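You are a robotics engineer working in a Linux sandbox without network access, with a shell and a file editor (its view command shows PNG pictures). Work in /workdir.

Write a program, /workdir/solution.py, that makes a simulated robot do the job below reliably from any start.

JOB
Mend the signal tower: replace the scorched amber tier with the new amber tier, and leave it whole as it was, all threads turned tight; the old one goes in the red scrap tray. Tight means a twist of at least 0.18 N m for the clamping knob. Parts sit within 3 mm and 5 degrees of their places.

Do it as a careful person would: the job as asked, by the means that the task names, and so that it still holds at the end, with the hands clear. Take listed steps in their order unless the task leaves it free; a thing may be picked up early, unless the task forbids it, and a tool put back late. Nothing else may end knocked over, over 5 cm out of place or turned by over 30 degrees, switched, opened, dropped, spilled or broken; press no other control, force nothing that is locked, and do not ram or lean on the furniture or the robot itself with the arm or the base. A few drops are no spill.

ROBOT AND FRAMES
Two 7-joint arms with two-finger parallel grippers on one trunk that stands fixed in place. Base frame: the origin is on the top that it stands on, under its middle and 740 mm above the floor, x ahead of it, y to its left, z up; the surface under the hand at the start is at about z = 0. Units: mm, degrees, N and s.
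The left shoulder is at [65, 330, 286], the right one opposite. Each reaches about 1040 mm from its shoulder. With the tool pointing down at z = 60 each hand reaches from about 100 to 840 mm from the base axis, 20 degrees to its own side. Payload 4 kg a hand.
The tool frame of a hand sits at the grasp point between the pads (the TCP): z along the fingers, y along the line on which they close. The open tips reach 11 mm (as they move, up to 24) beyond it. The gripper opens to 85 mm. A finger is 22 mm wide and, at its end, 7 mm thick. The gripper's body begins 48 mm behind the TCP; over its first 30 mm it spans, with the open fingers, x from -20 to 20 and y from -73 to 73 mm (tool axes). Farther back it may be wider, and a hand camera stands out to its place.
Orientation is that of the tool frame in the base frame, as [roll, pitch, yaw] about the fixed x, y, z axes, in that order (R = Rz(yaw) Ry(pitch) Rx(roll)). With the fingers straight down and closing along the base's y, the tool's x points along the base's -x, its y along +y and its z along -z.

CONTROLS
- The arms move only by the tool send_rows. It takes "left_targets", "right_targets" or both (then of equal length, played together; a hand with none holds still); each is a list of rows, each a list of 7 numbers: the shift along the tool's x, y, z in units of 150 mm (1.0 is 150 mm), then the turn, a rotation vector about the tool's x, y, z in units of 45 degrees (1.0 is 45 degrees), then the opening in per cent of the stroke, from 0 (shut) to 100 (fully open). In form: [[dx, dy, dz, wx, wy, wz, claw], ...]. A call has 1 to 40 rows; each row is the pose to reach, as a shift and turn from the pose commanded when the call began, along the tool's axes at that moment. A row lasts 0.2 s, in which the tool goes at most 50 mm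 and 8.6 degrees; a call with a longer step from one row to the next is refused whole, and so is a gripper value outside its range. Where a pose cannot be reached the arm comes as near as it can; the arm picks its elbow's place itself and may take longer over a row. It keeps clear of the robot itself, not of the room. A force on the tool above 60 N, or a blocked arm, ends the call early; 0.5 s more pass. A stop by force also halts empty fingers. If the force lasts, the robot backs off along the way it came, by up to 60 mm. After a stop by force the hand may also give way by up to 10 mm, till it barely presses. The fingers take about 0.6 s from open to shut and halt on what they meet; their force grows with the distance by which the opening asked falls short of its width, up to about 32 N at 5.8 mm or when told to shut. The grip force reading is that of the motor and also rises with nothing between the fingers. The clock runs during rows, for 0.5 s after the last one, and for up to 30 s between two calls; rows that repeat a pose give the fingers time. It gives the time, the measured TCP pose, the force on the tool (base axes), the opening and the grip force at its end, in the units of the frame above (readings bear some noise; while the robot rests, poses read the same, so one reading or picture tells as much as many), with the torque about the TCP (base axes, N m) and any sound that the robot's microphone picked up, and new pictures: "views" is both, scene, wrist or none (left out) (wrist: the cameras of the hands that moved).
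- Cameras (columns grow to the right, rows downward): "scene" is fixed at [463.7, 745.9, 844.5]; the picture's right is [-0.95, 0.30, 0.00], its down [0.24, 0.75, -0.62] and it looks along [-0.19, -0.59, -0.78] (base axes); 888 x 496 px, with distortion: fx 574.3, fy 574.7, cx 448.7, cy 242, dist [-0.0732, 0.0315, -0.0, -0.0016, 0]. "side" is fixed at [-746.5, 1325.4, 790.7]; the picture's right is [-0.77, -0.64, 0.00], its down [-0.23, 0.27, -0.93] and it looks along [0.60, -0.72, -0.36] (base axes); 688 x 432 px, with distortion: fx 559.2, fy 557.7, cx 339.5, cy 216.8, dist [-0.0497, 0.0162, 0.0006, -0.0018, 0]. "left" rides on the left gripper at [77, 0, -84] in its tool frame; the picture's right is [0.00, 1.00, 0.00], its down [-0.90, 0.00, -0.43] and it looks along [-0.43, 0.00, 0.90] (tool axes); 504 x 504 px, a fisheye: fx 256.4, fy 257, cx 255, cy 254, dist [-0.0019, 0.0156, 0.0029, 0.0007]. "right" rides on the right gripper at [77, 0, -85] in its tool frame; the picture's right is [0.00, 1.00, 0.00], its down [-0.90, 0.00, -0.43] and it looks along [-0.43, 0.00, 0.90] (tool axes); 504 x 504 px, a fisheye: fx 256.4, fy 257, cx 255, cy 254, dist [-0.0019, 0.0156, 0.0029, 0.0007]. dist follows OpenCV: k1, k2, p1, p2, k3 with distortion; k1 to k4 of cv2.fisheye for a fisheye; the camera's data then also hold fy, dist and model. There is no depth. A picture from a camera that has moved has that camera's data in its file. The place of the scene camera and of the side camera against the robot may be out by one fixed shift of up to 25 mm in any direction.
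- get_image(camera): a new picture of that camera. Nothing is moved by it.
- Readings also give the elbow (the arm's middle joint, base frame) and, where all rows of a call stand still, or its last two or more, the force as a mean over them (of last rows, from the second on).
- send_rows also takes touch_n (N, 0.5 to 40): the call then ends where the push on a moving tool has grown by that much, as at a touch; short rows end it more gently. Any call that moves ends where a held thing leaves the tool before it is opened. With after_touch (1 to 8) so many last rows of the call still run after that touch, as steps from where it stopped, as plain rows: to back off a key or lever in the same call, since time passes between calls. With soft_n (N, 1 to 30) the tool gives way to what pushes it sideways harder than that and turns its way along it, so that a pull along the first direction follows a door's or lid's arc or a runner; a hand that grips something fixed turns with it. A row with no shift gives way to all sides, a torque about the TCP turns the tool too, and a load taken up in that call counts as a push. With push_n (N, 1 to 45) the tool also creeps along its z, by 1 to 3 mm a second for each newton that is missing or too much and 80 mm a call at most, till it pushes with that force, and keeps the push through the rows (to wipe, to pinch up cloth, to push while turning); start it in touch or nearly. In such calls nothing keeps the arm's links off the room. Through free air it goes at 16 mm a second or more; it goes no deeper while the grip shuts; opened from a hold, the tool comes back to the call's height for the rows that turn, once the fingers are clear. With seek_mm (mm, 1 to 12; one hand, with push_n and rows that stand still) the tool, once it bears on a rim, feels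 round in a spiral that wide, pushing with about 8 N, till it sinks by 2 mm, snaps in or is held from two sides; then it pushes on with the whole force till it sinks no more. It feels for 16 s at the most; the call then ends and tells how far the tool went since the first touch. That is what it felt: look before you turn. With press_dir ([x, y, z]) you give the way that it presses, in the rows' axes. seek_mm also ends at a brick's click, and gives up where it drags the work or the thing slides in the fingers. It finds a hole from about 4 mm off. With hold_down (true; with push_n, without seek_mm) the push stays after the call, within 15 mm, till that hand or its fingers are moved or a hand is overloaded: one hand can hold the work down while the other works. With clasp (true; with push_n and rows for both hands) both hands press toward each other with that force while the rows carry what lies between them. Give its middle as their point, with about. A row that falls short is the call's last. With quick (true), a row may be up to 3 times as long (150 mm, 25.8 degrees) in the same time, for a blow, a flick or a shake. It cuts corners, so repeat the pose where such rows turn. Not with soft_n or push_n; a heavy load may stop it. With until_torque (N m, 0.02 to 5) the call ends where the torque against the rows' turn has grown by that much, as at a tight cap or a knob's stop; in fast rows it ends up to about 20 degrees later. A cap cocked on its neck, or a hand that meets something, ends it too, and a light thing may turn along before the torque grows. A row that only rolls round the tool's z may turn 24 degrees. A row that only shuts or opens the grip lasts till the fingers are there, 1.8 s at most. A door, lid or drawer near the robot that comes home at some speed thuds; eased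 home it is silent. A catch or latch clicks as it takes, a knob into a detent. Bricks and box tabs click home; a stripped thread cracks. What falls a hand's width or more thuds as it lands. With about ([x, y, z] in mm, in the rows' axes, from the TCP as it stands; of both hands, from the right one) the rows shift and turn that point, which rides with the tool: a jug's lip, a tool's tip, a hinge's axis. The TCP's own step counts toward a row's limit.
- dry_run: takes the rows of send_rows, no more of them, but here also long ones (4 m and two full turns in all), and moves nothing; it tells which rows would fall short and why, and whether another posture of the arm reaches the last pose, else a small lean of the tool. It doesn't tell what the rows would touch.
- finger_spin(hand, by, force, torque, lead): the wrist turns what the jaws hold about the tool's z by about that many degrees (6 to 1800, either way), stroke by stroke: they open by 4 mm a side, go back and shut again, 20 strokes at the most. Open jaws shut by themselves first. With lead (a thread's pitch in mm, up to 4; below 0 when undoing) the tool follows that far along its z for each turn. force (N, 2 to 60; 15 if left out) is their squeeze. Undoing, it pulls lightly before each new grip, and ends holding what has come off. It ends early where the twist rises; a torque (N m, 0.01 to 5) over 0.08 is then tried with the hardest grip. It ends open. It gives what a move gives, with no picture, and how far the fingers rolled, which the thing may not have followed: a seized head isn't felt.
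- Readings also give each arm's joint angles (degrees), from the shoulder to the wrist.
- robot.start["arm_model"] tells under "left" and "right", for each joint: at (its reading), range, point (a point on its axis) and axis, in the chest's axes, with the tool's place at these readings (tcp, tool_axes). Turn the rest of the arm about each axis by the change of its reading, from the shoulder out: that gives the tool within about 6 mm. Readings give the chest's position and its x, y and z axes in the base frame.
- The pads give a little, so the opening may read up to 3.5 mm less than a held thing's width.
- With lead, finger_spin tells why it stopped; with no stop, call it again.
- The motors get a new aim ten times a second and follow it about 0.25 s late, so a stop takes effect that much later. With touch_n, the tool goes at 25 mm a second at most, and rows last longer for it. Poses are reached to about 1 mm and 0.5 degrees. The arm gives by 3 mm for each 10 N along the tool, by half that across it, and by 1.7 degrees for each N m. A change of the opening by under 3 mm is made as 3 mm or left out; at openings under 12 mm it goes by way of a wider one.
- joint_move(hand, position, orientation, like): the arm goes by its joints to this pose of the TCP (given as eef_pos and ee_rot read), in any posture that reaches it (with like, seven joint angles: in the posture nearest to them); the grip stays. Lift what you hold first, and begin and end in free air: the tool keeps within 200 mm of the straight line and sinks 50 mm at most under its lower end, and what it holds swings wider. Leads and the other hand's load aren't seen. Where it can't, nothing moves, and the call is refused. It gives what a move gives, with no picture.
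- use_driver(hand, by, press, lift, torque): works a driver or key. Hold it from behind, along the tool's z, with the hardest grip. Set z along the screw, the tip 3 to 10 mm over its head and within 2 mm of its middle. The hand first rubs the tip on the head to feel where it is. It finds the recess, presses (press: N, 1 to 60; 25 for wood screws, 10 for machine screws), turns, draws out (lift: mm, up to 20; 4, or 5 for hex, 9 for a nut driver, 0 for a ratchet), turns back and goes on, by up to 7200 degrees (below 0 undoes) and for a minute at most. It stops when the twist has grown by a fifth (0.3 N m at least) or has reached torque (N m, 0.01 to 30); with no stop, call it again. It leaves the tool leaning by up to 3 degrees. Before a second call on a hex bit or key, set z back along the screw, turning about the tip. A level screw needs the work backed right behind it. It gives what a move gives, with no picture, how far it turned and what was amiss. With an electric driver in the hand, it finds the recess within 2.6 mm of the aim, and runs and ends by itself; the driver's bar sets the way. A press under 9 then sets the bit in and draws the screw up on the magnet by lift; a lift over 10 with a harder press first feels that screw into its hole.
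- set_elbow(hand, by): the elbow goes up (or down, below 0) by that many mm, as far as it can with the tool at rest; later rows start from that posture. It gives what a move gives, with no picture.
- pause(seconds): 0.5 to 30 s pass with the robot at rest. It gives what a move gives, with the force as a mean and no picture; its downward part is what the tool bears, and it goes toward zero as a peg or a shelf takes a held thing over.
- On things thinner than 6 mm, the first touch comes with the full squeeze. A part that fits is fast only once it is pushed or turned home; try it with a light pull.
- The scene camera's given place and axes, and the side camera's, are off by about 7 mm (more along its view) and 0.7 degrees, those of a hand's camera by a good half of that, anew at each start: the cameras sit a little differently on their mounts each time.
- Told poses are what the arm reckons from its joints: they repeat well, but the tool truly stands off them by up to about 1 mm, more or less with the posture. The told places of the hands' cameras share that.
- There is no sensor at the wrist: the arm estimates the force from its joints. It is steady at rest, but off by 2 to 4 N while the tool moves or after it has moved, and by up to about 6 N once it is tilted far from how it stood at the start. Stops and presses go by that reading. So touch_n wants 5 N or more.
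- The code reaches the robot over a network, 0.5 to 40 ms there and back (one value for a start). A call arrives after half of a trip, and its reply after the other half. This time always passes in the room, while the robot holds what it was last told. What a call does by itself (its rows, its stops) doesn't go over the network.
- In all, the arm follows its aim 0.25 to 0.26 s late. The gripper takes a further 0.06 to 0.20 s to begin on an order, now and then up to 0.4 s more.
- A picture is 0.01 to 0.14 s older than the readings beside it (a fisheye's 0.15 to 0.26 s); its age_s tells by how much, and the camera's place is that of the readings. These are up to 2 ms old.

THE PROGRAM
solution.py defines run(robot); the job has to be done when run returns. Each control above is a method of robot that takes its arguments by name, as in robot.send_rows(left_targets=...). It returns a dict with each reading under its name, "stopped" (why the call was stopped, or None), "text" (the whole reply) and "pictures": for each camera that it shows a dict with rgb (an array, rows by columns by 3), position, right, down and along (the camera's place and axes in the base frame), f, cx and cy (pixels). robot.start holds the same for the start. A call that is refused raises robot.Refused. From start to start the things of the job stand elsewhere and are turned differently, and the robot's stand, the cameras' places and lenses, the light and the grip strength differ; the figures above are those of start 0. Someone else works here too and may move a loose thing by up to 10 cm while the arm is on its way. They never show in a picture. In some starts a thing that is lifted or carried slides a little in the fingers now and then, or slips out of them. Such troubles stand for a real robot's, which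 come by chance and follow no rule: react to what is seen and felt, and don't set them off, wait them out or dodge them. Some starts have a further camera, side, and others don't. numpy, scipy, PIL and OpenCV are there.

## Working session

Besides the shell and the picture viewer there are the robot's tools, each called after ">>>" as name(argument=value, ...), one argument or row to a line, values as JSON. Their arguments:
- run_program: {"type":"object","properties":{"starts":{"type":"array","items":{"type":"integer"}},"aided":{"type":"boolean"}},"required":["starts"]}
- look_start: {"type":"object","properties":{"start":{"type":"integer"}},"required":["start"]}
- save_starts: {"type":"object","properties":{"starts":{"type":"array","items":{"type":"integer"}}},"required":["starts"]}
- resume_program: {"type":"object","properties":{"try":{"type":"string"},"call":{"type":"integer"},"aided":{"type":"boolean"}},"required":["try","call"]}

Start 0 reads:
time: 0.0
left_eef_pos: [262.2, 269.7, 465.1]
left_ee_rot: [-179.9, 0.0, -180.0]
left_contact_force: [0.0, 0.0, 0.0]
left_torque: [0.0, 0.0, 0.0]
left_gripper_width: 85.1
left_grip_force: 0.0
left_joint angles: [85.8, -22.2, 38.5, 89.4, 14.3, 107.8, 135.1]
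left_elbow: [55.1, 486.0, 676.9]
right_eef_pos: [373.0, 49.5, 464.1]
right_ee_rot: [179.9, 0.1, 179.9]
right_contact_force: [0.0, 0.0, 0.0]
right_torque: [0.0, 0.0, 0.0]
right_gripper_width: 85.1
right_grip_force: 0.1
right_joint angles: [50.8, 28.3, 1.1, 39.7, -0.6, 111.9, 129.9]
right_elbow: [189.9, -178.9, 656.2]
chest position: [-0.2, -0.2, 285.8]
chest axes: [[1.0, 0.0, 0.0], [0.0, 1.0, 0.0], [0.0, 0.0, 1.0]]
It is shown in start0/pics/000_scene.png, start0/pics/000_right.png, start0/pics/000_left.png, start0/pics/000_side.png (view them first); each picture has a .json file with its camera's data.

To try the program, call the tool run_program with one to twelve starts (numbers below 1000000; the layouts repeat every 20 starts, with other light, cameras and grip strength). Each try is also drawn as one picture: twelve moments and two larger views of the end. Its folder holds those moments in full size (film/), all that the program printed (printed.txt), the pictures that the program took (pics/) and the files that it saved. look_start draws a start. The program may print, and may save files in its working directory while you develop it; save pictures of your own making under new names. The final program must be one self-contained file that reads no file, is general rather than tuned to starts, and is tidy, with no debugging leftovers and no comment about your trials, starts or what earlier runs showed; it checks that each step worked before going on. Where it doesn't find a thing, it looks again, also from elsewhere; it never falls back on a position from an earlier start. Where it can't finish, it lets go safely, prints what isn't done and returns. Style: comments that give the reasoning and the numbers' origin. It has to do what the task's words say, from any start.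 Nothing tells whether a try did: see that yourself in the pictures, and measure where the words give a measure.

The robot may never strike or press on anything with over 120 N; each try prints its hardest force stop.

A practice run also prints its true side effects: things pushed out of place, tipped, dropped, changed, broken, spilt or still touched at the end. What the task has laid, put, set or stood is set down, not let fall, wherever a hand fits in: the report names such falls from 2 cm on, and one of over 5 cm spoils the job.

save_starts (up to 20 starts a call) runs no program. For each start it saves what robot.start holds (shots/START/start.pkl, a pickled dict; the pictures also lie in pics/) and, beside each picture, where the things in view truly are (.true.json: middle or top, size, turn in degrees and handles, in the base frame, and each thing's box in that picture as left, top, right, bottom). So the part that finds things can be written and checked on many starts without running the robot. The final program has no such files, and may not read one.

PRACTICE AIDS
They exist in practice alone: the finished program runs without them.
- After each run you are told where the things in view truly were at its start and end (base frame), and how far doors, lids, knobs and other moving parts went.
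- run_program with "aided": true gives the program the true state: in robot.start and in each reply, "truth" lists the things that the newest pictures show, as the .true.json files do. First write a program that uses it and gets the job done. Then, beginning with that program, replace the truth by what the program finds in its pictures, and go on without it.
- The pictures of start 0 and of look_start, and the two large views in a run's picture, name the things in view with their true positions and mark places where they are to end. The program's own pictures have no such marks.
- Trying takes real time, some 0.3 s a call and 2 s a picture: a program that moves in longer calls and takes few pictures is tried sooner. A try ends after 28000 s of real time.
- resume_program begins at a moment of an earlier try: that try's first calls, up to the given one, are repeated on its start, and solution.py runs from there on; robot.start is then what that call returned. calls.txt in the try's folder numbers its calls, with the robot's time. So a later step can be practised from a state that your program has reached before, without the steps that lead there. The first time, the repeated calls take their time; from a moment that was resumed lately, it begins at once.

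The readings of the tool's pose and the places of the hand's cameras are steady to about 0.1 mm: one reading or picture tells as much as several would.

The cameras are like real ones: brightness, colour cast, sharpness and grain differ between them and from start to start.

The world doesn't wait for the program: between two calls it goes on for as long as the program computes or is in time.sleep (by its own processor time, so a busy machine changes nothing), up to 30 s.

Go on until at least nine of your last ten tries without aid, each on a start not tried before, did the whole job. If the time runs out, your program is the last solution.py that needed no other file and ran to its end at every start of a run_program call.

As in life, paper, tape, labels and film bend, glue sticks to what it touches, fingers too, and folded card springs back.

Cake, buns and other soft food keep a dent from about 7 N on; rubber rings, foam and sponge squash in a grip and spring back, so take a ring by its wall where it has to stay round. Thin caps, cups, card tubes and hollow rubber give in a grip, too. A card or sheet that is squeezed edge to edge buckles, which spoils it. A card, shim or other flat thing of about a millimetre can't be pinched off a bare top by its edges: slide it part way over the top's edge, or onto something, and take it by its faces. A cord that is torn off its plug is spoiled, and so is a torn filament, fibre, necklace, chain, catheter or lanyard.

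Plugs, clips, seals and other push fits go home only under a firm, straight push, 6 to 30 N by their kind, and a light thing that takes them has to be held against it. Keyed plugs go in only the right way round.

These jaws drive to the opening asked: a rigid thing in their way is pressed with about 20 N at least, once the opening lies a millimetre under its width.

```bash
cd /workdir; ls -laR . | head -60; for f in start0/pics/*.json; do echo $f; cat $f; echo; done; nproc; free -g; python3 -c "import cv2, scipy, numpy; print(cv2.__version__, scipy.__version__, numpy.__version__)"; pip list 2>/dev/null
```

```text
.:
total 16
drwxr-xr-x  4 agent agent 4096 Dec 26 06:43 .
drwxr-xr-x 22 root  root  4096 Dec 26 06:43 ..
drwxr-xr-x  2 agent agent 4096 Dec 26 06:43 pics
drwxr-xr-x  3 agent agent 4096 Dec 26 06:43 start0

./pics:
total 8
drwxr-xr-x 2 agent agent 4096 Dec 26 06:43 .
drwxr-xr-x 4 agent agent 4096 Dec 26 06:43 ..

./start0:
total 12
drwxr-xr-x 3 agent agent 4096 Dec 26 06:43 .
drwxr-xr-x 4 agent agent 4096 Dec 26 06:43 ..
drwxr-xr-x 2 agent agent 4096 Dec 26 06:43 pics

./start0/pics:
total 1588
drwxr-xr-x 2 agent agent   4096 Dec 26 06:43 .
drwxr-xr-x 3 agent agent   4096 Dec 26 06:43 ..
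-rw-r--r-- 1 agent agent    266 Jan  1  1970 000_left.json
-rw-r--r-- 1 agent agent 303602 Jan  1  1970 000_left.png
-rw-r--r-- 1 agent agent    266 Jan  1  1970 000_right.json
-rw-r--r-- 1 agent agent 324289 Jan  1  1970 000_right.png
-rw-r--r-- 1 agent agent    271 Jan  1  1970 000_scene.json
-rw-r--r-- 1 agent agent 524270 Jan  1  1970 000_scene.png
-rw-r--r-- 1 agent agent    277 Jan  1  1970 000_side.json
-rw-r--r-- 1 agent agent 440183 Jan  1  1970 000_side.png
start0/pics/000_left.json
{"position": [185.1, 269.8, 549.1], "right": [-0.0003, 1.0, -0.0004], "down": [0.9028, 0.0005, 0.43], "along": [0.43, -0.0002, -0.9028], "f": 256.4, "cx": 255.0, "cy": 254.0, "fy": 257.0, "dist": [-0.0019, 0.0156, 0.0029, 0.0007], "model": "fisheye", "age_s": 0.244}
start0/pics/000_right.json
{"position": [296.1, 50.3, 548.5], "right": [0.0011, 1.0, 0.0016], "down": [0.9025, -0.0018, 0.4307], "along": [0.4307, 0.001, -0.9025], "f": 256.4, "cx": 255.0, "cy": 254.0, "fy": 257.0, "dist": [-0.0019, 0.0156, 0.0029, 0.0007], "model": "fisheye", "age_s": 0.247}
start0/pics/000_scene.json
{"position": [463.7, 745.9, 844.5], "right": [-0.9531, 0.3025, 0.0], "down": [0.2371, 0.7468, -0.6214], "along": [-0.188, -0.5922, -0.7835], "f": 574.3, "cx": 448.7, "cy": 242.0, "fy": 574.7, "dist": [-0.0732, 0.0315, -0.0, -0.0016, 0], "model": "radial", "age_s": 0.105}
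start0/pics/000_side.json
{"position": [-746.5, 1325.4, 790.7], "right": [-0.7698, -0.6383, 0.0], "down": [-0.2273, 0.2742, -0.9344], "along": [0.5964, -0.7193, -0.3562], "f": 559.2, "cx": 339.5, "cy": 216.8, "fy": 557.7, "dist": [-0.0497, 0.0162, 0.0006, -0.0018, 0], "model": "radial", "age_s": 0.092}
2
               total        used        free      shared  buff/cache   available
Mem:               3           0           3           0           0           3
Swap:              0           0           0
4.12.0 1.16.1 2.3.5
```

View /workdir/start0/pics/000_scene.png

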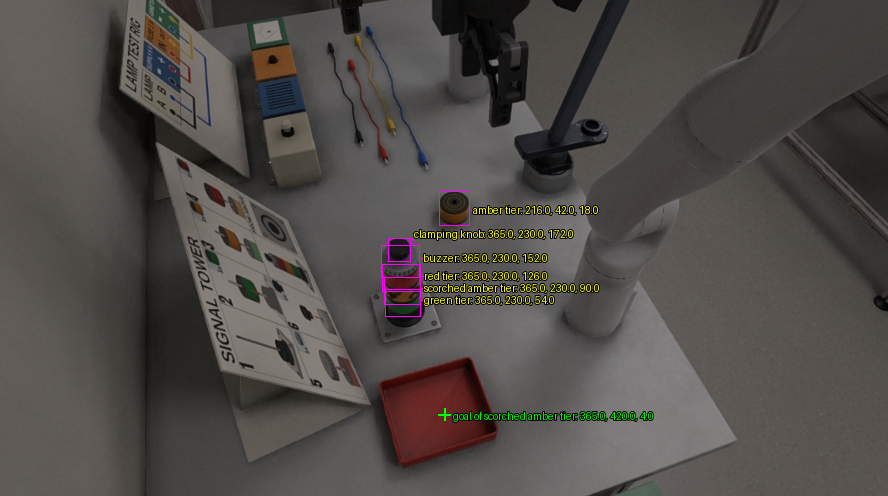

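View /workdir/start0/pics/000_right.png

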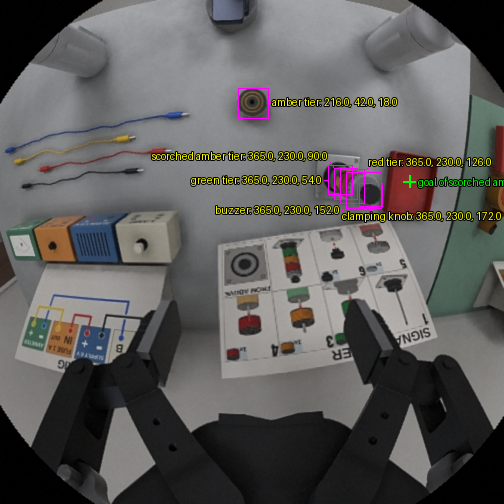

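View /workdir/start0/pics/000_left.png

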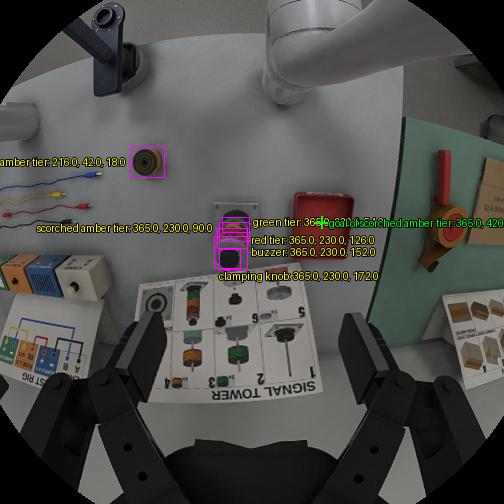

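View /workdir/start0/pics/000_side.png

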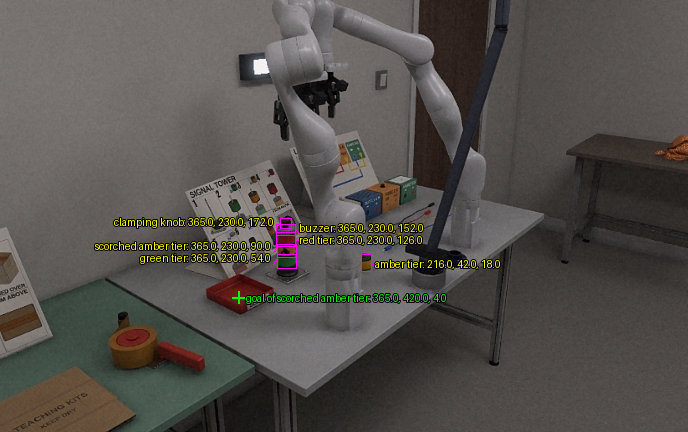

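>>> save_starts(
  starts=[0,1,2,3,4,5,6,7,8,9,10,11,12,13,14,15,16,17,18,19],
)

```text
shots/0: start.pkl, pics/000_scene.true.json, pics/000_right.true.json, pics/000_left.true.json, pics/000_side.true.json
shots/1: start.pkl, pics/000_scene.true.json, pics/000_right.true.json, pics/000_left.true.json, pics/000_side.true.json
shots/2: start.pkl, pics/000_scene.true.json, pics/000_right.true.json, pics/000_left.true.json, pics/000_side.true.json
shots/3: start.pkl, pics/000_scene.true.json, pics/000_right.true.json, pics/000_left.true.json, pics/000_side.true.json
shots/4: start.pkl, pics/000_scene.true.json, pics/000_right.true.json, pics/000_left.true.json, pics/000_side.true.json
shots/5: start.pkl, pics/000_scene.true.json, pics/000_right.true.json, pics/000_left.true.json, pics/000_side.true.json
shots/6: start.pkl, pics/000_scene.true.json, pics/000_right.true.json, pics/000_left.true.json, pics/000_side.true.json
shots/7: start.pkl, pics/000_scene.true.json, pics/000_right.true.json, pics/000_left.true.json, pics/000_side.true.json
shots/8: start.pkl, pics/000_scene.true.json, pics/000_right.true.json, pics/000_left.true.json, pics/000_side.true.json
shots/9: start.pkl, pics/000_scene.true.json, pics/000_right.true.json, pics/000_left.true.json, pics/000_side.true.json
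shots/10: start.pkl, pics/000_scene.true.json, pics/000_right.true.json, pics/000_left.true.json, pics/000_side.true.json
shots/11: start.pkl, pics/000_scene.true.json, pics/000_right.true.json, pics/000_left.true.json, pics/000_side.true.json
shots/12: start.pkl, pics/000_scene.true.json, pics/000_right.true.json, pics/000_left.true.json, pics/000_side.true.json
shots/13: start.pkl, pics/000_scene.true.json, pics/000_right.true.json, pics/000_left.true.json, pics/000_side.true.json
shots/14: start.pkl, pics/000_scene.true.json, pics/000_right.true.json, pics/000_left.true.json, pics/000_side.true.json
shots/15: start.pkl, pics/000_scene.true.json, pics/000_right.true.json, pics/000_left.true.json, pics/000_side.true.json
shots/16: start.pkl, pics/000_scene.true.json, pics/000_right.true.json, pics/000_left.true.json, pics/000_side.true.json
shots/17: start.pkl, pics/000_scene.true.json, pics/000_right.true.json, pics/000_left.true.json, pics/000_side.true.json
shots/18: start.pkl, pics/000_scene.true.json, pics/000_right.true.json, pics/000_left.true.json, pics/000_side.true.json
shots/19: start.pkl, pics/000_scene.true.json, pics/000_right.true.json, pics/000_left.true.json, pics/000_side.true.json
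```

```bash
cd /workdir; ls shots/0 shots/0/pics; cat shots/0/pics/000_scene.true.json; echo; python3 -c "
import pickle
d=pickle.load(open('shots/0/start.pkl','rb'))
for k,v in d.items():
    if k=='pictures':
        for c,p in v.items(): print(c,{a:(b if a!='rgb' else b.shape) for a,b in p.items()})
    else: print(k, repr(v))
"
```

```text
shots/0:
pics
start.pkl

shots/0/pics:
000_left.json
000_left.png
000_left.true.json
000_right.json
000_right.png
000_right.true.json
000_scene.json
000_scene.png
000_scene.true.json
000_side.json
000_side.png
000_side.true.json
{"time_s": 0.0, "things": [{"name": "green tier", "centre": [365.0, 230.0, 54.0], "size": [56.0, 56.0, 36.0], "yaw": -90.0, "tilt": 0, "foot_top_z": [36.0, 72.0], "box": [385, 289, 420, 316]}, {"name": "amber tier", "centre": [216.0, 42.0, 18.0], "size": [56.0, 56.0, 36.0], "yaw": 136.0, "tilt": 0, "foot_top_z": [0.0, 36.0], "box": [439, 191, 469, 225]}, {"name": "red tier", "centre": [365.0, 230.0, 126.0], "size": [56.0, 56.0, 36.0], "yaw": -90.0, "tilt": 0, "foot_top_z": [108.0, 144.0], "box": [382, 264, 420, 291]}, {"name": "buzzer", "centre": [365.0, 230.0, 152.0], "size": [56.0, 56.0, 16.0], "yaw": -90.0, "tilt": 0, "foot_top_z": [144.0, 160.0], "box": [381, 245, 419, 277]}, {"name": "clamping knob", "centre": [365.0, 230.0, 172.0], "size": [32.0, 32.0, 25.0], "yaw": -90.0, "tilt": 0, "foot_top_z": [160.0, 185.0], "box": [388, 238, 410, 261]}, {"name": "scorched amber tier", "centre": [365.0, 230.0, 90.0], "size": [56.0, 56.0, 36.0], "yaw": -90.0, "tilt": 0, "foot_top_z": [72.0, 108.0], "box": [384, 277, 420, 304]}, {"name": "red scrap tray", "top": [365.0, 420.0, 4.0], "size": [118.0, 138.0], "yaw": -90.0}]}
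stopped None
text 'time: 0.0\nleft_eef_pos: [262.2, 269.7, 465.1]\nleft_ee_rot: [-179.9, 0.0, -180.0]\nleft_contact_force: [0.0, 0.0, 0.0]\nleft_torque: [0.0, 0.0, 0.0]\nleft_gripper_width: 85.1\nleft_grip_force: 0.0\nleft_joint angles: [85.8, -22.2, 38.5, 89.4, 14.3, 107.8, 135.1]\nleft_elbow: [55.1, 486.0, 676.9]\nright_eef_pos: [373.0, 49.5, 464.1]\nright_ee_rot: [179.9, 0.1, 179.9]\nright_contact_force: [0.0, 0.0, 0.0]\nright_torque: [0.0, 0.0, 0.0]\nright_gripper_width: 85.1\nright_grip_force: 0.1\nright_joint angles: [50.8, 28.3, 1.1, 39.7, -0.6, 111.9, 129.9]\nright_elbow: [189.9, -178.9, 656.2]\nchest position: [-0.2, -0.2, 285.8]\nchest axes: [[1.0, 0.0, 0.0], [0.0, 1.0, 0.0], [0.0, 0.0, 1.0]]'
time 0.0
left_eef_pos [262.2, 269.7, 465.1]
left_ee_rot [-179.9, 0.0, -180.0]
left_contact_force [0.0, 0.0, 0.0]
left_torque [0.0, 0.0, 0.0]
left_gripper_width 85.1
left_grip_force 0.0
left_joint angles [85.8, -22.2, 38.5, 89.4, 14.3, 107.8, 135.1]
left_elbow [55.1, 486.0, 676.9]
right_eef_pos [373.0, 49.5, 464.1]
right_ee_rot [179.9, 0.1, 179.9]
right_contact_force [0.0, 0.0, 0.0]
right_torque [0.0, 0.0, 0.0]
right_gripper_width 85.1
right_grip_force 0.1
right_joint angles [50.8, 28.3, 1.1, 39.7, -0.6, 111.9, 129.9]
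right_elbow [189.9, -178.9, 656.2]
chest position [-0.2, -0.2, 285.8]
chest axes [[1.0, 0.0, 0.0], [0.0, 1.0, 0.0], [0.0, 0.0, 1.0]]
scene {'position': array([463.7, 745.9, 844.5]), 'right': array([-0.9531,  0.3025,  0.    ]), 'down': array([ 0.2371,  0.7468, -0.6214]), 'along': array([-0.188 , -0.5922, -0.7835]), 'f': 574.3, 'cx': 448.7, 'cy': 242.0, 'fy': 574.7, 'dist': array([-0.0732,  0.0315, -0.    , -0.0016,  0.    ]), 'model': 'radial', 'age_s': 0.105, 'rgb': (496, 888, 3)}
right {'position': array([296.1,  50.3, 548.5]), 'right': array([0.0011, 1.    , 0.0016]), 'down': array([ 0.9025, -0.0018,  0.4307]), 'along': array([ 0.4307,  0.001 , -0.9025]), 'f': 256.4, 'cx': 255.0, 'cy': 254.0, 'fy': 257.0, 'dist': array([-0.0019,  0.0156,  0.0029,  0.0007]), 'model': 'fisheye', 'age_s': 0.247, 'rgb': (504, 504, 3)}
left {'position': array([185.1, 269.8, 549.1]), 'right': array([-3.e-04,  1.e+00, -4.e-04]), 'down': array([9.028e-01, 5.000e-04, 4.300e-01]), 'along': array([ 4.300e-01, -2.000e-04, -9.028e-01]), 'f': 256.4, 'cx': 255.0, 'cy': 254.0, 'fy': 257.0, 'dist': array([-0.0019,  0.0156,  0.0029,  0.0007]), 'model': 'fisheye', 'age_s': 0.244, 'rgb': (504, 504, 3)}
side {'position': array([-746.5, 1325.4,  790.7]), 'right': array([-0.7698, -0.6383,  0.    ]), 'down': array([-0.2273,  0.2742, -0.9344]), 'along': array([ 0.5964, -0.7193, -0.3562]), 'f': 559.2, 'cx': 339.5, 'cy': 216.8, 'fy': 557.7, 'dist': array([-0.0497,  0.0162,  0.0006, -0.0018,  0.    ]), 'model': 'radial', 'age_s': 0.092, 'rgb': (432, 688, 3)}
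arm_model {'left': {'at': [85.77, -22.22, 38.54, 89.36, 14.3, 107.78, 135.14], 'range': [[-175.0, 175.0], [-126.0, 126.0], [-175.0, 175.0], [2.0, 145.0], [-175.0, 175.0], [-117.0, 117.0], [-175.0, 175.0]], 'point': [[60.0, 330.0, -128.3], [65.4, 330.4, 0.0], [65.8, 410.2, 194.8], [55.3, 485.5, 391.0], [191.2, 341.5, 456.4], [262.5, 270.2, 488.8], [262.4, 269.9, 321.3]], 'axis': [[0.0, 0.0, -1.0], [0.9973, 0.0738, 0.0], [-0.0279, 0.3771, 0.9257], [0.7375, 0.633, -0.2356], [0.6745, -0.6718, 0.3062], [0.7059, 0.7084, -0.0006], [0.0002, -0.001, -1.0]], 'slides': [False, False, False, False, False, False, False], 'tcp': [262.4, 269.7, 179.3], 'tool_axes': [[-1.0, 0.0006, -0.0002], [0.0006, 1.0, -0.001], [0.0002, -0.001, -1.0]]}, 'right': {'at': [50.77, 28.32, 1.12, 39.71, -0.57, 111.89, 129.89], 'range': [[-175.0, 175.0], [-126.0, 126.0], [-175.0, 175.0], [2.0, 145.0], [-175.0, 175.0], [-117.0, 117.0], [-175.0, 175.0]], 'point': [[60.0, -330.0, -128.3], [64.2, -333.4, 0.0], [132.2, -260.1, 185.2], [190.5, -178.7, 370.4], [309.9, -26.5, 448.3], [372.9, 48.9, 487.9], [372.9, 49.2, 320.4]], 'axis': [[0.0, 0.0, 1.0], [-0.7746, 0.6325, 0.0], [-0.3001, -0.3675, -0.8803], [-0.7636, 0.6456, -0.0092], [-0.5961, -0.7104, -0.3741], [-0.766, 0.6428, -0.0001], [-0.0009, -0.001, 1.0]], 'slides': [False, False, False, False, False, False, False], 'tcp': [373.0, 49.3, 178.4], 'tool_axes': [[-1.0, 0.0019, -0.0009], [0.0019, 1.0, 0.001], [0.0009, 0.001, -1.0]]}}
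```

```bash
cd /workdir; python3 -c "
import pickle,json
import numpy as np, cv2
ims=[]
for s in range(20):
    d=pickle.load(open(f'shots/{s}/start.pkl','rb'))
    T={}
    for c in d['pictures']:
        for t in json.load(open(f'shots/{s}/pics/000_{c}.true.json'))['things']: T[t['name']]=t
    print(s, d['left_eef_pos'], d['left_ee_rot'], d['right_eef_pos'],d['right_ee_rot'], d['pictures']['scene']['position'],d['pictures']['scene']['rgb'].shape, d['chest position'])
    for n,t in T.items(): print('    ',n,t.get('centre',t.get('top')),t['size'],t['yaw'])
    ims.append(cv2.resize(d['pictures']['scene']['rgb'][:,:,::-1],(888,496)))
import os; os.makedirs('v',exist_ok=True)
for k in range(5):
    cv2.imwrite(f'v/m{k}.png',np.vstack([np.hstack(ims[4*k:4*k+2]),np.hstack(ims[4*k+2:4*k+4])]))
"
```

```text
0 [262.2, 269.7, 465.1] [-179.9, 0.0, -180.0] [373.0, 49.5, 464.1] [179.9, 0.1, 179.9] [463.7 745.9 844.5] (496, 888, 3) [-0.2, -0.2, 285.8]
     green tier [365.0, 230.0, 54.0] [56.0, 56.0, 36.0] -90.0
     amber tier [216.0, 42.0, 18.0] [56.0, 56.0, 36.0] 136.0
     red tier [365.0, 230.0, 126.0] [56.0, 56.0, 36.0] -90.0
     buzzer [365.0, 230.0, 152.0] [56.0, 56.0, 16.0] -90.0
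     clamping knob [365.0, 230.0, 172.0] [32.0, 32.0, 25.0] -90.0
     scorched amber tier [365.0, 230.0, 90.0] [56.0, 56.0, 36.0] -90.0
     red scrap tray [365.0, 420.0, 4.0] [118.0, 138.0] -90.0
1 [385.9, 455.9, 372.2] [180.0, 0.0, 180.0] [374.6, 33.2, 444.8] [-180.0, 0.0, -179.9] [ -27.  -136.9  850. ] (496, 888, 3) [-0.0, -0.1, 285.8]
     green tier [365.0, 230.0, 54.0] [56.0, 56.0, 36.0] -90.0
     amber tier [258.0, 121.0, 18.0] [56.0, 56.0, 36.0] 45.0
     red tier [365.0, 230.0, 126.0] [56.0, 56.0, 36.0] -90.0
     buzzer [365.0, 230.0, 152.0] [56.0, 56.0, 16.0] -90.0
     clamping knob [365.0, 230.0, 172.0] [32.0, 32.0, 25.0] -90.0
     scorched amber tier [365.0, 230.0, 90.0] [56.0, 56.0, 36.0] -90.0
     red scrap tray [365.0, 420.0, 4.0] [118.0, 138.0] -90.0
     scrap tray [365.0, 420.0, 15.0] [130.0, 150.0, 30.0] -90.0
     tower leaflet [613.0, 257.0, 133.0] [420.0, 193.0, 265.0] -82.0
2 [387.0, 493.3, 360.2] [-180.0, 0.0, -180.0] [452.0, 83.4, 339.1] [180.0, -0.2, -179.9] [-163.4 -116.8  797.6] (496, 888, 3) [-0.1, -0.1, 285.8]
     green tier [365.0, 180.0, 54.0] [56.0, 56.0, 36.0] -90.0
     amber tier [253.0, 61.0, 18.0] [56.0, 56.0, 36.0] 160.0
     red tier [365.0, 180.0, 126.0] [56.0, 56.0, 36.0] -90.0
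     buzzer [365.0, 180.0, 152.0] [56.0, 56.0, 16.0] -90.0
     clamping knob [365.0, 180.0, 172.0] [32.0, 32.0, 25.0] -90.0
     scorched amber tier [365.0, 180.0, 90.0] [56.0, 56.0, 36.0] -90.0
     red scrap tray [365.0, 370.0, 4.0] [118.0, 138.0] -90.0
     tower leaflet [617.0, 283.0, 133.0] [420.0, 193.0, 265.0] -101.0
     scrap tray [365.0, 370.0, 15.0] [130.0, 150.0, 30.0] -90.0
     red tape gun [304.0, 704.0, 29.0] [307.0, 125.0, 58.0] 10.0
3 [390.6, 523.8, 369.2] [180.0, 0.0, 180.0] [375.2, 25.6, 452.4] [180.0, 0.0, -180.0] [ 54.4 -69.9 866.9] (496, 888, 3) [0.2, -0.1, 285.5]
     green tier [365.0, 280.0, 54.0] [56.0, 56.0, 36.0] -90.0
     amber tier [410.0, 139.0, 18.0] [56.0, 56.0, 36.0] -81.0
     red tier [365.0, 280.0, 126.0] [56.0, 56.0, 36.0] -90.0
     buzzer [365.0, 280.0, 152.0] [56.0, 56.0, 16.0] -90.0
     clamping knob [365.0, 280.0, 172.0] [32.0, 32.0, 25.0] -90.0
     scorched amber tier [365.0, 280.0, 90.0] [56.0, 56.0, 36.0] -90.0
     red scrap tray [365.0, 470.0, 4.0] [118.0, 138.0] -90.0
     scrap tray [365.0, 470.0, 15.0] [130.0, 150.0, 30.0] -90.0
     tower leaflet [667.0, 308.0, 133.0] [420.0, 193.0, 265.0] -92.0
4 [364.7, 453.5, 380.2] [180.0, -0.1, -180.0] [457.1, 47.4, 388.4] [-179.9, 0.0, -180.0] [ -96.8 -344.8  648.6] (496, 888, 3) [0.1, 0.1, 285.6]
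     green tier [365.0, 180.0, 54.0] [56.0, 56.0, 36.0] -90.0
     amber tier [296.0, 18.0, 18.0] [56.0, 56.0, 36.0] -119.0
     red tier [365.0, 180.0, 126.0] [56.0, 56.0, 36.0] -90.0
     buzzer [365.0, 180.0, 152.0] [56.0, 56.0, 16.0] -90.0
     clamping knob [365.0, 180.0, 172.0] [32.0, 32.0, 25.0] -90.0
     scorched amber tier [365.0, 180.0, 90.0] [56.0, 56.0, 36.0] -90.0
     red scrap tray [365.0, 370.0, 4.0] [118.0, 138.0] -90.0
     scrap tray [365.0, 370.0, 15.0] [130.0, 150.0, 30.0] -90.0
     tower leaflet [571.0, 283.0, 133.0] [420.0, 193.0, 265.0] -90.0
     red tape gun [304.0, 704.0, 29.0] [307.0, 125.0, 58.0] 10.0
5 [300.6, 452.8, 468.0] [-179.9, 0.0, 180.0] [373.5, 45.1, 340.8] [179.9, 0.0, -179.9] [ -97.9 -251.6  795. ] (496, 888, 3) [-0.0, -0.0, 285.6]
     green tier [365.0, 180.0, 54.0] [56.0, 56.0, 36.0] -90.0
     amber tier [248.0, 31.0, 18.0] [56.0, 56.0, 36.0] -2.0
     red tier [365.0, 180.0, 126.0] [56.0, 56.0, 36.0] -90.0
     buzzer [365.0, 180.0, 152.0] [56.0, 56.0, 16.0] -90.0
     clamping knob [365.0, 180.0, 172.0] [32.0, 32.0, 25.0] -90.0
     scorched amber tier [365.0, 180.0, 90.0] [56.0, 56.0, 36.0] -90.0
     red scrap tray [365.0, 370.0, 4.0] [118.0, 138.0] -90.0
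     tower leaflet [611.0, 142.0, 133.0] [420.0, 193.0, 265.0] -91.0
     blue plug [232.0, -165.0, 6.0] [13.0, 13.0, 57.0] 179.0
     red plug [308.0, -205.0, 6.0] [13.0, 13.0, 57.0] 179.0
6 [349.9, 511.7, 431.3] [-180.0, 0.0, -180.0] [376.0, 11.7, 339.8] [180.0, 0.0, 180.0] [-104.   764.4  663.1] (496, 888, 3) [-0.1, -0.0, 285.9]
     green tier [365.0, 180.0, 54.0] [56.0, 56.0, 36.0] -90.0
     amber tier [447.0, 211.0, 18.0] [56.0, 56.0, 36.0] -139.0
     red tier [365.0, 180.0, 126.0] [56.0, 56.0, 36.0] -90.0
     buzzer [365.0, 180.0, 152.0] [56.0, 56.0, 16.0] -90.0
     clamping knob [365.0, 180.0, 172.0] [32.0, 32.0, 25.0] -90.0
     scorched amber tier [365.0, 180.0, 90.0] [56.0, 56.0, 36.0] -90.0
     red scrap tray [365.0, 370.0, 4.0] [118.0, 138.0] -90.0
     tower leaflet [623.0, 192.0, 133.0] [420.0, 193.0, 265.0] -87.0
     red plug [308.0, -205.0, 6.0] [13.0, 13.0, 57.0] 179.0
     blue plug [232.0, -165.0, 6.0] [13.0, 13.0, 57.0] 179.0
     black plug [346.0, -275.0, 6.0] [13.0, 13.0, 57.0] 179.0
     scrap tray [365.0, 370.0, 15.0] [130.0, 150.0, 30.0] -90.0
7 [316.9, 441.4, 448.8] [180.0, 0.0, -179.9] [373.5, 41.2, 339.9] [-180.0, 0.0, -179.7] [ -66.8 -200.1  734.5] (496, 888, 3) [0.1, -0.0, 285.8]
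     green tier [365.0, 180.0, 54.0] [56.0, 56.0, 36.0] -90.0
     amber tier [328.0, 88.0, 18.0] [56.0, 56.0, 36.0] -167.0
     red tier [365.0, 180.0, 126.0] [56.0, 56.0, 36.0] -90.0
     buzzer [365.0, 180.0, 152.0] [56.0, 56.0, 16.0] -90.0
     clamping knob [365.0, 180.0, 172.0] [32.0, 32.0, 25.0] -90.0
     scorched amber tier [365.0, 180.0, 90.0] [56.0, 56.0, 36.0] -90.0
     red scrap tray [365.0, 370.0, 4.0] [118.0, 138.0] -90.0
     blue plug [232.0, -165.0, 6.0] [13.0, 13.0, 57.0] 180.0
     tower leaflet [652.0, 232.0, 133.0] [420.0, 193.0, 265.0] -98.0
     red plug [308.0, -205.0, 6.0] [13.0, 13.0, 57.0] 180.0
     scrap tray [365.0, 370.0, 15.0] [130.0, 150.0, 30.0] -90.0
8 [317.9, 440.1, 454.6] [-179.9, -0.1, -179.9] [455.5, 63.7, 389.6] [-180.0, 0.0, -180.0] [ -35.1 -232.5  637.4] (496, 888, 3) [-0.0, -0.0, 285.6]
     green tier [365.0, 280.0, 54.0] [56.0, 56.0, 36.0] -90.0
     amber tier [386.0, 124.0, 18.0] [56.0, 56.0, 36.0] 69.0
     red tier [365.0, 280.0, 126.0] [56.0, 56.0, 36.0] -90.0
     buzzer [365.0, 280.0, 152.0] [56.0, 56.0, 16.0] -90.0
     clamping knob [365.0, 280.0, 172.0] [32.0, 32.0, 25.0] -90.0
     scorched amber tier [365.0, 280.0, 90.0] [56.0, 56.0, 36.0] -90.0
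     red scrap tray [365.0, 470.0, 4.0] [118.0, 138.0] -90.0
     tower leaflet [603.0, 192.0, 133.0] [420.0, 193.0, 265.0] -102.0
     red plug [308.0, -105.0, 6.0] [13.0, 13.0, 57.0] 180.0
9 [386.4, 491.7, 388.4] [-180.0, 0.0, -179.9] [458.1, 40.0, 367.1] [180.0, 0.0, -179.9] [-101.  -199.9  748.4] (496, 888, 3) [0.2, -0.1, 285.7]
     green tier [365.0, 180.0, 54.0] [56.0, 56.0, 36.0] -90.0
     amber tier [365.0, -19.0, 18.0] [56.0, 56.0, 36.0] -144.0
     red tier [365.0, 180.0, 126.0] [56.0, 56.0, 36.0] -90.0
     buzzer [365.0, 180.0, 152.0] [56.0, 56.0, 16.0] -90.0
     clamping knob [365.0, 180.0, 172.0] [32.0, 32.0, 25.0] -90.0
     scorched amber tier [365.0, 180.0, 90.0] [56.0, 56.0, 36.0] -90.0
     red scrap tray [365.0, 370.0, 4.0] [118.0, 138.0] -90.0
     tower leaflet [602.0, 189.0, 133.0] [420.0, 193.0, 265.0] -90.0
     scrap tray [365.0, 370.0, 15.0] [130.0, 150.0, 30.0] -90.0
     red tape gun [304.0, 704.0, 29.0] [307.0, 125.0, 58.0] 10.0
10 [399.5, 560.4, 375.5] [-180.0, -0.1, -179.8] [376.2, 6.2, 399.9] [180.0, 0.0, 180.0] [-100.3   63.5 1040.1] (496, 888, 3) [0.0, -0.1, 285.8]
     green tier [365.0, 180.0, 54.0] [56.0, 56.0, 36.0] -90.0
     amber tier [210.0, 34.0, 18.0] [56.0, 56.0, 36.0] -38.0
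     red tier [365.0, 180.0, 126.0] [56.0, 56.0, 36.0] -90.0
     buzzer [365.0, 180.0, 152.0] [56.0, 56.0, 16.0] -90.0
     clamping knob [365.0, 180.0, 172.0] [32.0, 32.0, 25.0] -90.0
     scorched amber tier [365.0, 180.0, 90.0] [56.0, 56.0, 36.0] -90.0
     red scrap tray [365.0, 370.0, 4.0] [118.0, 138.0] -90.0
     tower leaflet [549.0, 58.0, 133.0] [420.0, 193.0, 265.0] -89.0
     red tape gun [304.0, 704.0, 29.0] [307.0, 125.0, 58.0] 10.0
     scrap tray [365.0, 370.0, 15.0] [130.0, 150.0, 30.0] -90.0
11 [380.5, 474.0, 404.2] [-180.0, 0.0, -180.0] [373.7, 45.6, 469.7] [179.9, 0.1, 179.9] [ -70.9 -297.1  624.7] (496, 888, 3) [0.1, -0.1, 285.8]
     green tier [365.0, 180.0, 54.0] [56.0, 56.0, 36.0] -90.0
     amber tier [404.0, 18.0, 18.0] [56.0, 56.0, 36.0] 50.0
     red tier [365.0, 180.0, 126.0] [56.0, 56.0, 36.0] -90.0
     buzzer [365.0, 180.0, 152.0] [56.0, 56.0, 16.0] -90.0
     clamping knob [365.0, 180.0, 172.0] [32.0, 32.0, 25.0] -90.0
     scorched amber tier [365.0, 180.0, 90.0] [56.0, 56.0, 36.0] -90.0
     red scrap tray [365.0, 370.0, 4.0] [118.0, 138.0] -90.0
     scrap tray [365.0, 370.0, 15.0] [130.0, 150.0, 30.0] -90.0
     red tape gun [304.0, 704.0, 29.0] [307.0, 125.0, 58.0] 10.0
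12 [349.9, 485.6, 443.8] [180.0, 0.0, 180.0] [372.7, 51.0, 452.0] [179.9, 0.0, -180.0] [ 70.7 799.3 936.7] (496, 888, 3) [-0.1, -0.0, 285.9]
     green tier [365.0, 380.0, 54.0] [56.0, 56.0, 36.0] -90.0
     amber tier [277.0, 355.0, 18.0] [56.0, 56.0, 36.0] 18.0
     red tier [365.0, 380.0, 126.0] [56.0, 56.0, 36.0] -90.0
     buzzer [365.0, 380.0, 152.0] [56.0, 56.0, 16.0] -90.0
     clamping knob [365.0, 380.0, 172.0] [32.0, 32.0, 25.0] -90.0
     scorched amber tier [365.0, 380.0, 90.0] [56.0, 56.0, 36.0] -90.0
     red scrap tray [365.0, 570.0, 4.0] [118.0, 138.0] -90.0
     scrap tray [365.0, 570.0, 15.0] [130.0, 150.0, 30.0] -90.0
13 [298.5, 454.5, 424.3] [179.9, 0.1, -179.8] [369.4, 70.8, 426.2] [180.0, 0.0, -180.0] [-179.3  942.6  985.1] (496, 888, 3) [0.1, -0.2, 285.8]
     green tier [365.0, 180.0, 54.0] [56.0, 56.0, 36.0] -90.0
     amber tier [293.0, 87.0, 18.0] [56.0, 56.0, 36.0] -33.0
     red tier [365.0, 180.0, 126.0] [56.0, 56.0, 36.0] -90.0
     buzzer [365.0, 180.0, 152.0] [56.0, 56.0, 16.0] -90.0
     clamping knob [365.0, 180.0, 172.0] [32.0, 32.0, 25.0] -90.0
     scorched amber tier [365.0, 180.0, 90.0] [56.0, 56.0, 36.0] -90.0
     red scrap tray [365.0, 370.0, 4.0] [118.0, 138.0] -90.0
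     scrap tray [365.0, 370.0, 15.0] [130.0, 150.0, 30.0] -90.0
     tower leaflet [650.0, 74.0, 133.0] [420.0, 193.0, 265.0] -99.0
14 [320.2, 439.1, 468.0] [179.9, 0.0, 180.0] [376.4, 8.9, 439.8] [179.9, 0.0, -180.0] [-270.3  985.9  798.7] (496, 888, 3) [0.1, 0.1, 285.9]
     green tier [365.0, 230.0, 54.0] [56.0, 56.0, 36.0] -90.0
     amber tier [420.0, 10.0, 18.0] [56.0, 56.0, 36.0] 7.0
     red tier [365.0, 230.0, 126.0] [56.0, 56.0, 36.0] -90.0
     buzzer [365.0, 230.0, 152.0] [56.0, 56.0, 16.0] -90.0
     clamping knob [365.0, 230.0, 172.0] [32.0, 32.0, 25.0] -90.0
     scorched amber tier [365.0, 230.0, 90.0] [56.0, 56.0, 36.0] -90.0
     red scrap tray [365.0, 420.0, 4.0] [118.0, 138.0] -90.0
15 [314.9, 443.4, 423.4] [179.9, 0.1, -180.0] [376.4, -3.1, 412.7] [-180.0, 0.0, -180.0] [ 53.1 719.4 735.3] (496, 888, 3) [-0.1, 0.0, 285.9]
     green tier [365.0, 180.0, 54.0] [56.0, 56.0, 36.0] -90.0
     amber tier [331.0, 42.0, 18.0] [56.0, 56.0, 36.0] 154.0
     red tier [365.0, 180.0, 126.0] [56.0, 56.0, 36.0] -90.0
     buzzer [365.0, 180.0, 152.0] [56.0, 56.0, 16.0] -90.0
     clamping knob [365.0, 180.0, 172.0] [32.0, 32.0, 25.0] -90.0
     scorched amber tier [365.0, 180.0, 90.0] [56.0, 56.0, 36.0] -90.0
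     red scrap tray [365.0, 370.0, 4.0] [118.0, 138.0] -90.0
     scrap tray [365.0, 370.0, 15.0] [130.0, 150.0, 30.0] -90.0
16 [392.2, 489.1, 416.1] [-180.0, 0.0, -180.0] [375.5, 4.5, 340.1] [-180.0, 0.0, -179.9] [-101.1  766.4  633.3] (496, 888, 3) [0.1, -0.1, 285.9]
     green tier [365.0, 230.0, 54.0] [56.0, 56.0, 36.0] -90.0
     amber tier [324.0, 121.0, 18.0] [56.0, 56.0, 36.0] -46.0
     red tier [365.0, 230.0, 126.0] [56.0, 56.0, 36.0] -90.0
     buzzer [365.0, 230.0, 152.0] [56.0, 56.0, 16.0] -90.0
     clamping knob [365.0, 230.0, 172.0] [32.0, 32.0, 25.0] -90.0
     scorched amber tier [365.0, 230.0, 90.0] [56.0, 56.0, 36.0] -90.0
     red scrap tray [365.0, 420.0, 4.0] [118.0, 138.0] -90.0
     red plug [308.0, -155.0, 6.0] [13.0, 13.0, 57.0] 179.0
     blue plug [232.0, -115.0, 6.0] [13.0, 13.0, 57.0] 179.0
     black plug [346.0, -225.0, 6.0] [13.0, 13.0, 57.0] 179.0
     tower leaflet [606.0, 232.0, 133.0] [420.0, 193.0, 265.0] -83.0
     scrap tray [365.0, 420.0, 15.0] [130.0, 150.0, 30.0] -90.0
     yellow plug [270.0, -240.0, 6.0] [13.0, 13.0, 57.0] 179.0
17 [404.9, 478.7, 404.8] [-180.0, 0.1, 180.0] [370.1, 68.4, 428.7] [180.0, 0.0, 180.0] [-117.8  869.7  659.1] (496, 888, 3) [-0.0, 0.1, 285.9]
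     green tier [365.0, 280.0, 54.0] [56.0, 56.0, 36.0] -90.0
     amber tier [260.0, 351.0, 18.0] [56.0, 56.0, 36.0] 161.0
     red tier [365.0, 280.0, 126.0] [56.0, 56.0, 36.0] -90.0
     buzzer [365.0, 280.0, 152.0] [56.0, 56.0, 16.0] -90.0
     clamping knob [365.0, 280.0, 172.0] [32.0, 32.0, 25.0] -90.0
     scorched amber tier [365.0, 280.0, 90.0] [56.0, 56.0, 36.0] -90.0
     red scrap tray [365.0, 470.0, 4.0] [118.0, 138.0] -90.0
     scrap tray [365.0, 470.0, 15.0] [130.0, 150.0, 30.0] -90.0
18 [319.4, 330.8, 431.7] [180.0, 0.0, 180.0] [369.0, 73.6, 369.5] [-180.0, 0.0, -180.0] [-37.7 763.2 891.6] (496, 888, 3) [-0.1, 0.1, 285.6]
     green tier [365.0, 380.0, 54.0] [56.0, 56.0, 36.0] -90.0
     amber tier [225.0, 341.0, 18.0] [56.0, 56.0, 36.0] -175.0
     red tier [365.0, 380.0, 126.0] [56.0, 56.0, 36.0] -90.0
     buzzer [365.0, 380.0, 152.0] [56.0, 56.0, 16.0] -90.0
     clamping knob [365.0, 380.0, 172.0] [32.0, 32.0, 25.0] -90.0
     scorched amber tier [365.0, 380.0, 90.0] [56.0, 56.0, 36.0] -90.0
     red scrap tray [365.0, 570.0, 4.0] [118.0, 138.0] -90.0
     red plug [308.0, -5.0, 6.0] [13.0, 13.0, 57.0] 180.0
     blue plug [232.0, 35.0, 6.0] [13.0, 13.0, 57.0] 180.0
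     black plug [346.0, -75.0, 6.0] [13.0, 13.0, 57.0] 180.0
     yellow plug [270.0, -90.0, 6.0] [13.0, 13.0, 57.0] 180.0
     tower leaflet [564.0, 446.0, 133.0] [420.0, 193.0, 265.0] -89.0
19 [353.8, 412.4, 439.7] [180.0, 0.0, -179.9] [459.1, 29.2, 387.6] [179.9, 0.1, -179.9] [-25.2 -57.1 868.3] (496, 888, 3) [-0.1, 0.1, 285.9]
     green tier [365.0, 180.0, 54.0] [56.0, 56.0, 36.0] -90.0
     amber tier [429.0, 255.0, 18.0] [56.0, 56.0, 36.0] 83.0
     red tier [365.0, 180.0, 126.0] [56.0, 56.0, 36.0] -90.0
     buzzer [365.0, 180.0, 152.0] [56.0, 56.0, 16.0] -90.0
     clamping knob [365.0, 180.0, 172.0] [32.0, 32.0, 25.0] -90.0
     scorched amber tier [365.0, 180.0, 90.0] [56.0, 56.0, 36.0] -90.0
     red scrap tray [365.0, 370.0, 4.0] [118.0, 138.0] -90.0
     scrap tray [365.0, 370.0, 15.0] [130.0, 150.0, 30.0] -90.0
     tower leaflet [630.0, 295.0, 133.0] [420.0, 193.0, 265.0] -101.0
```

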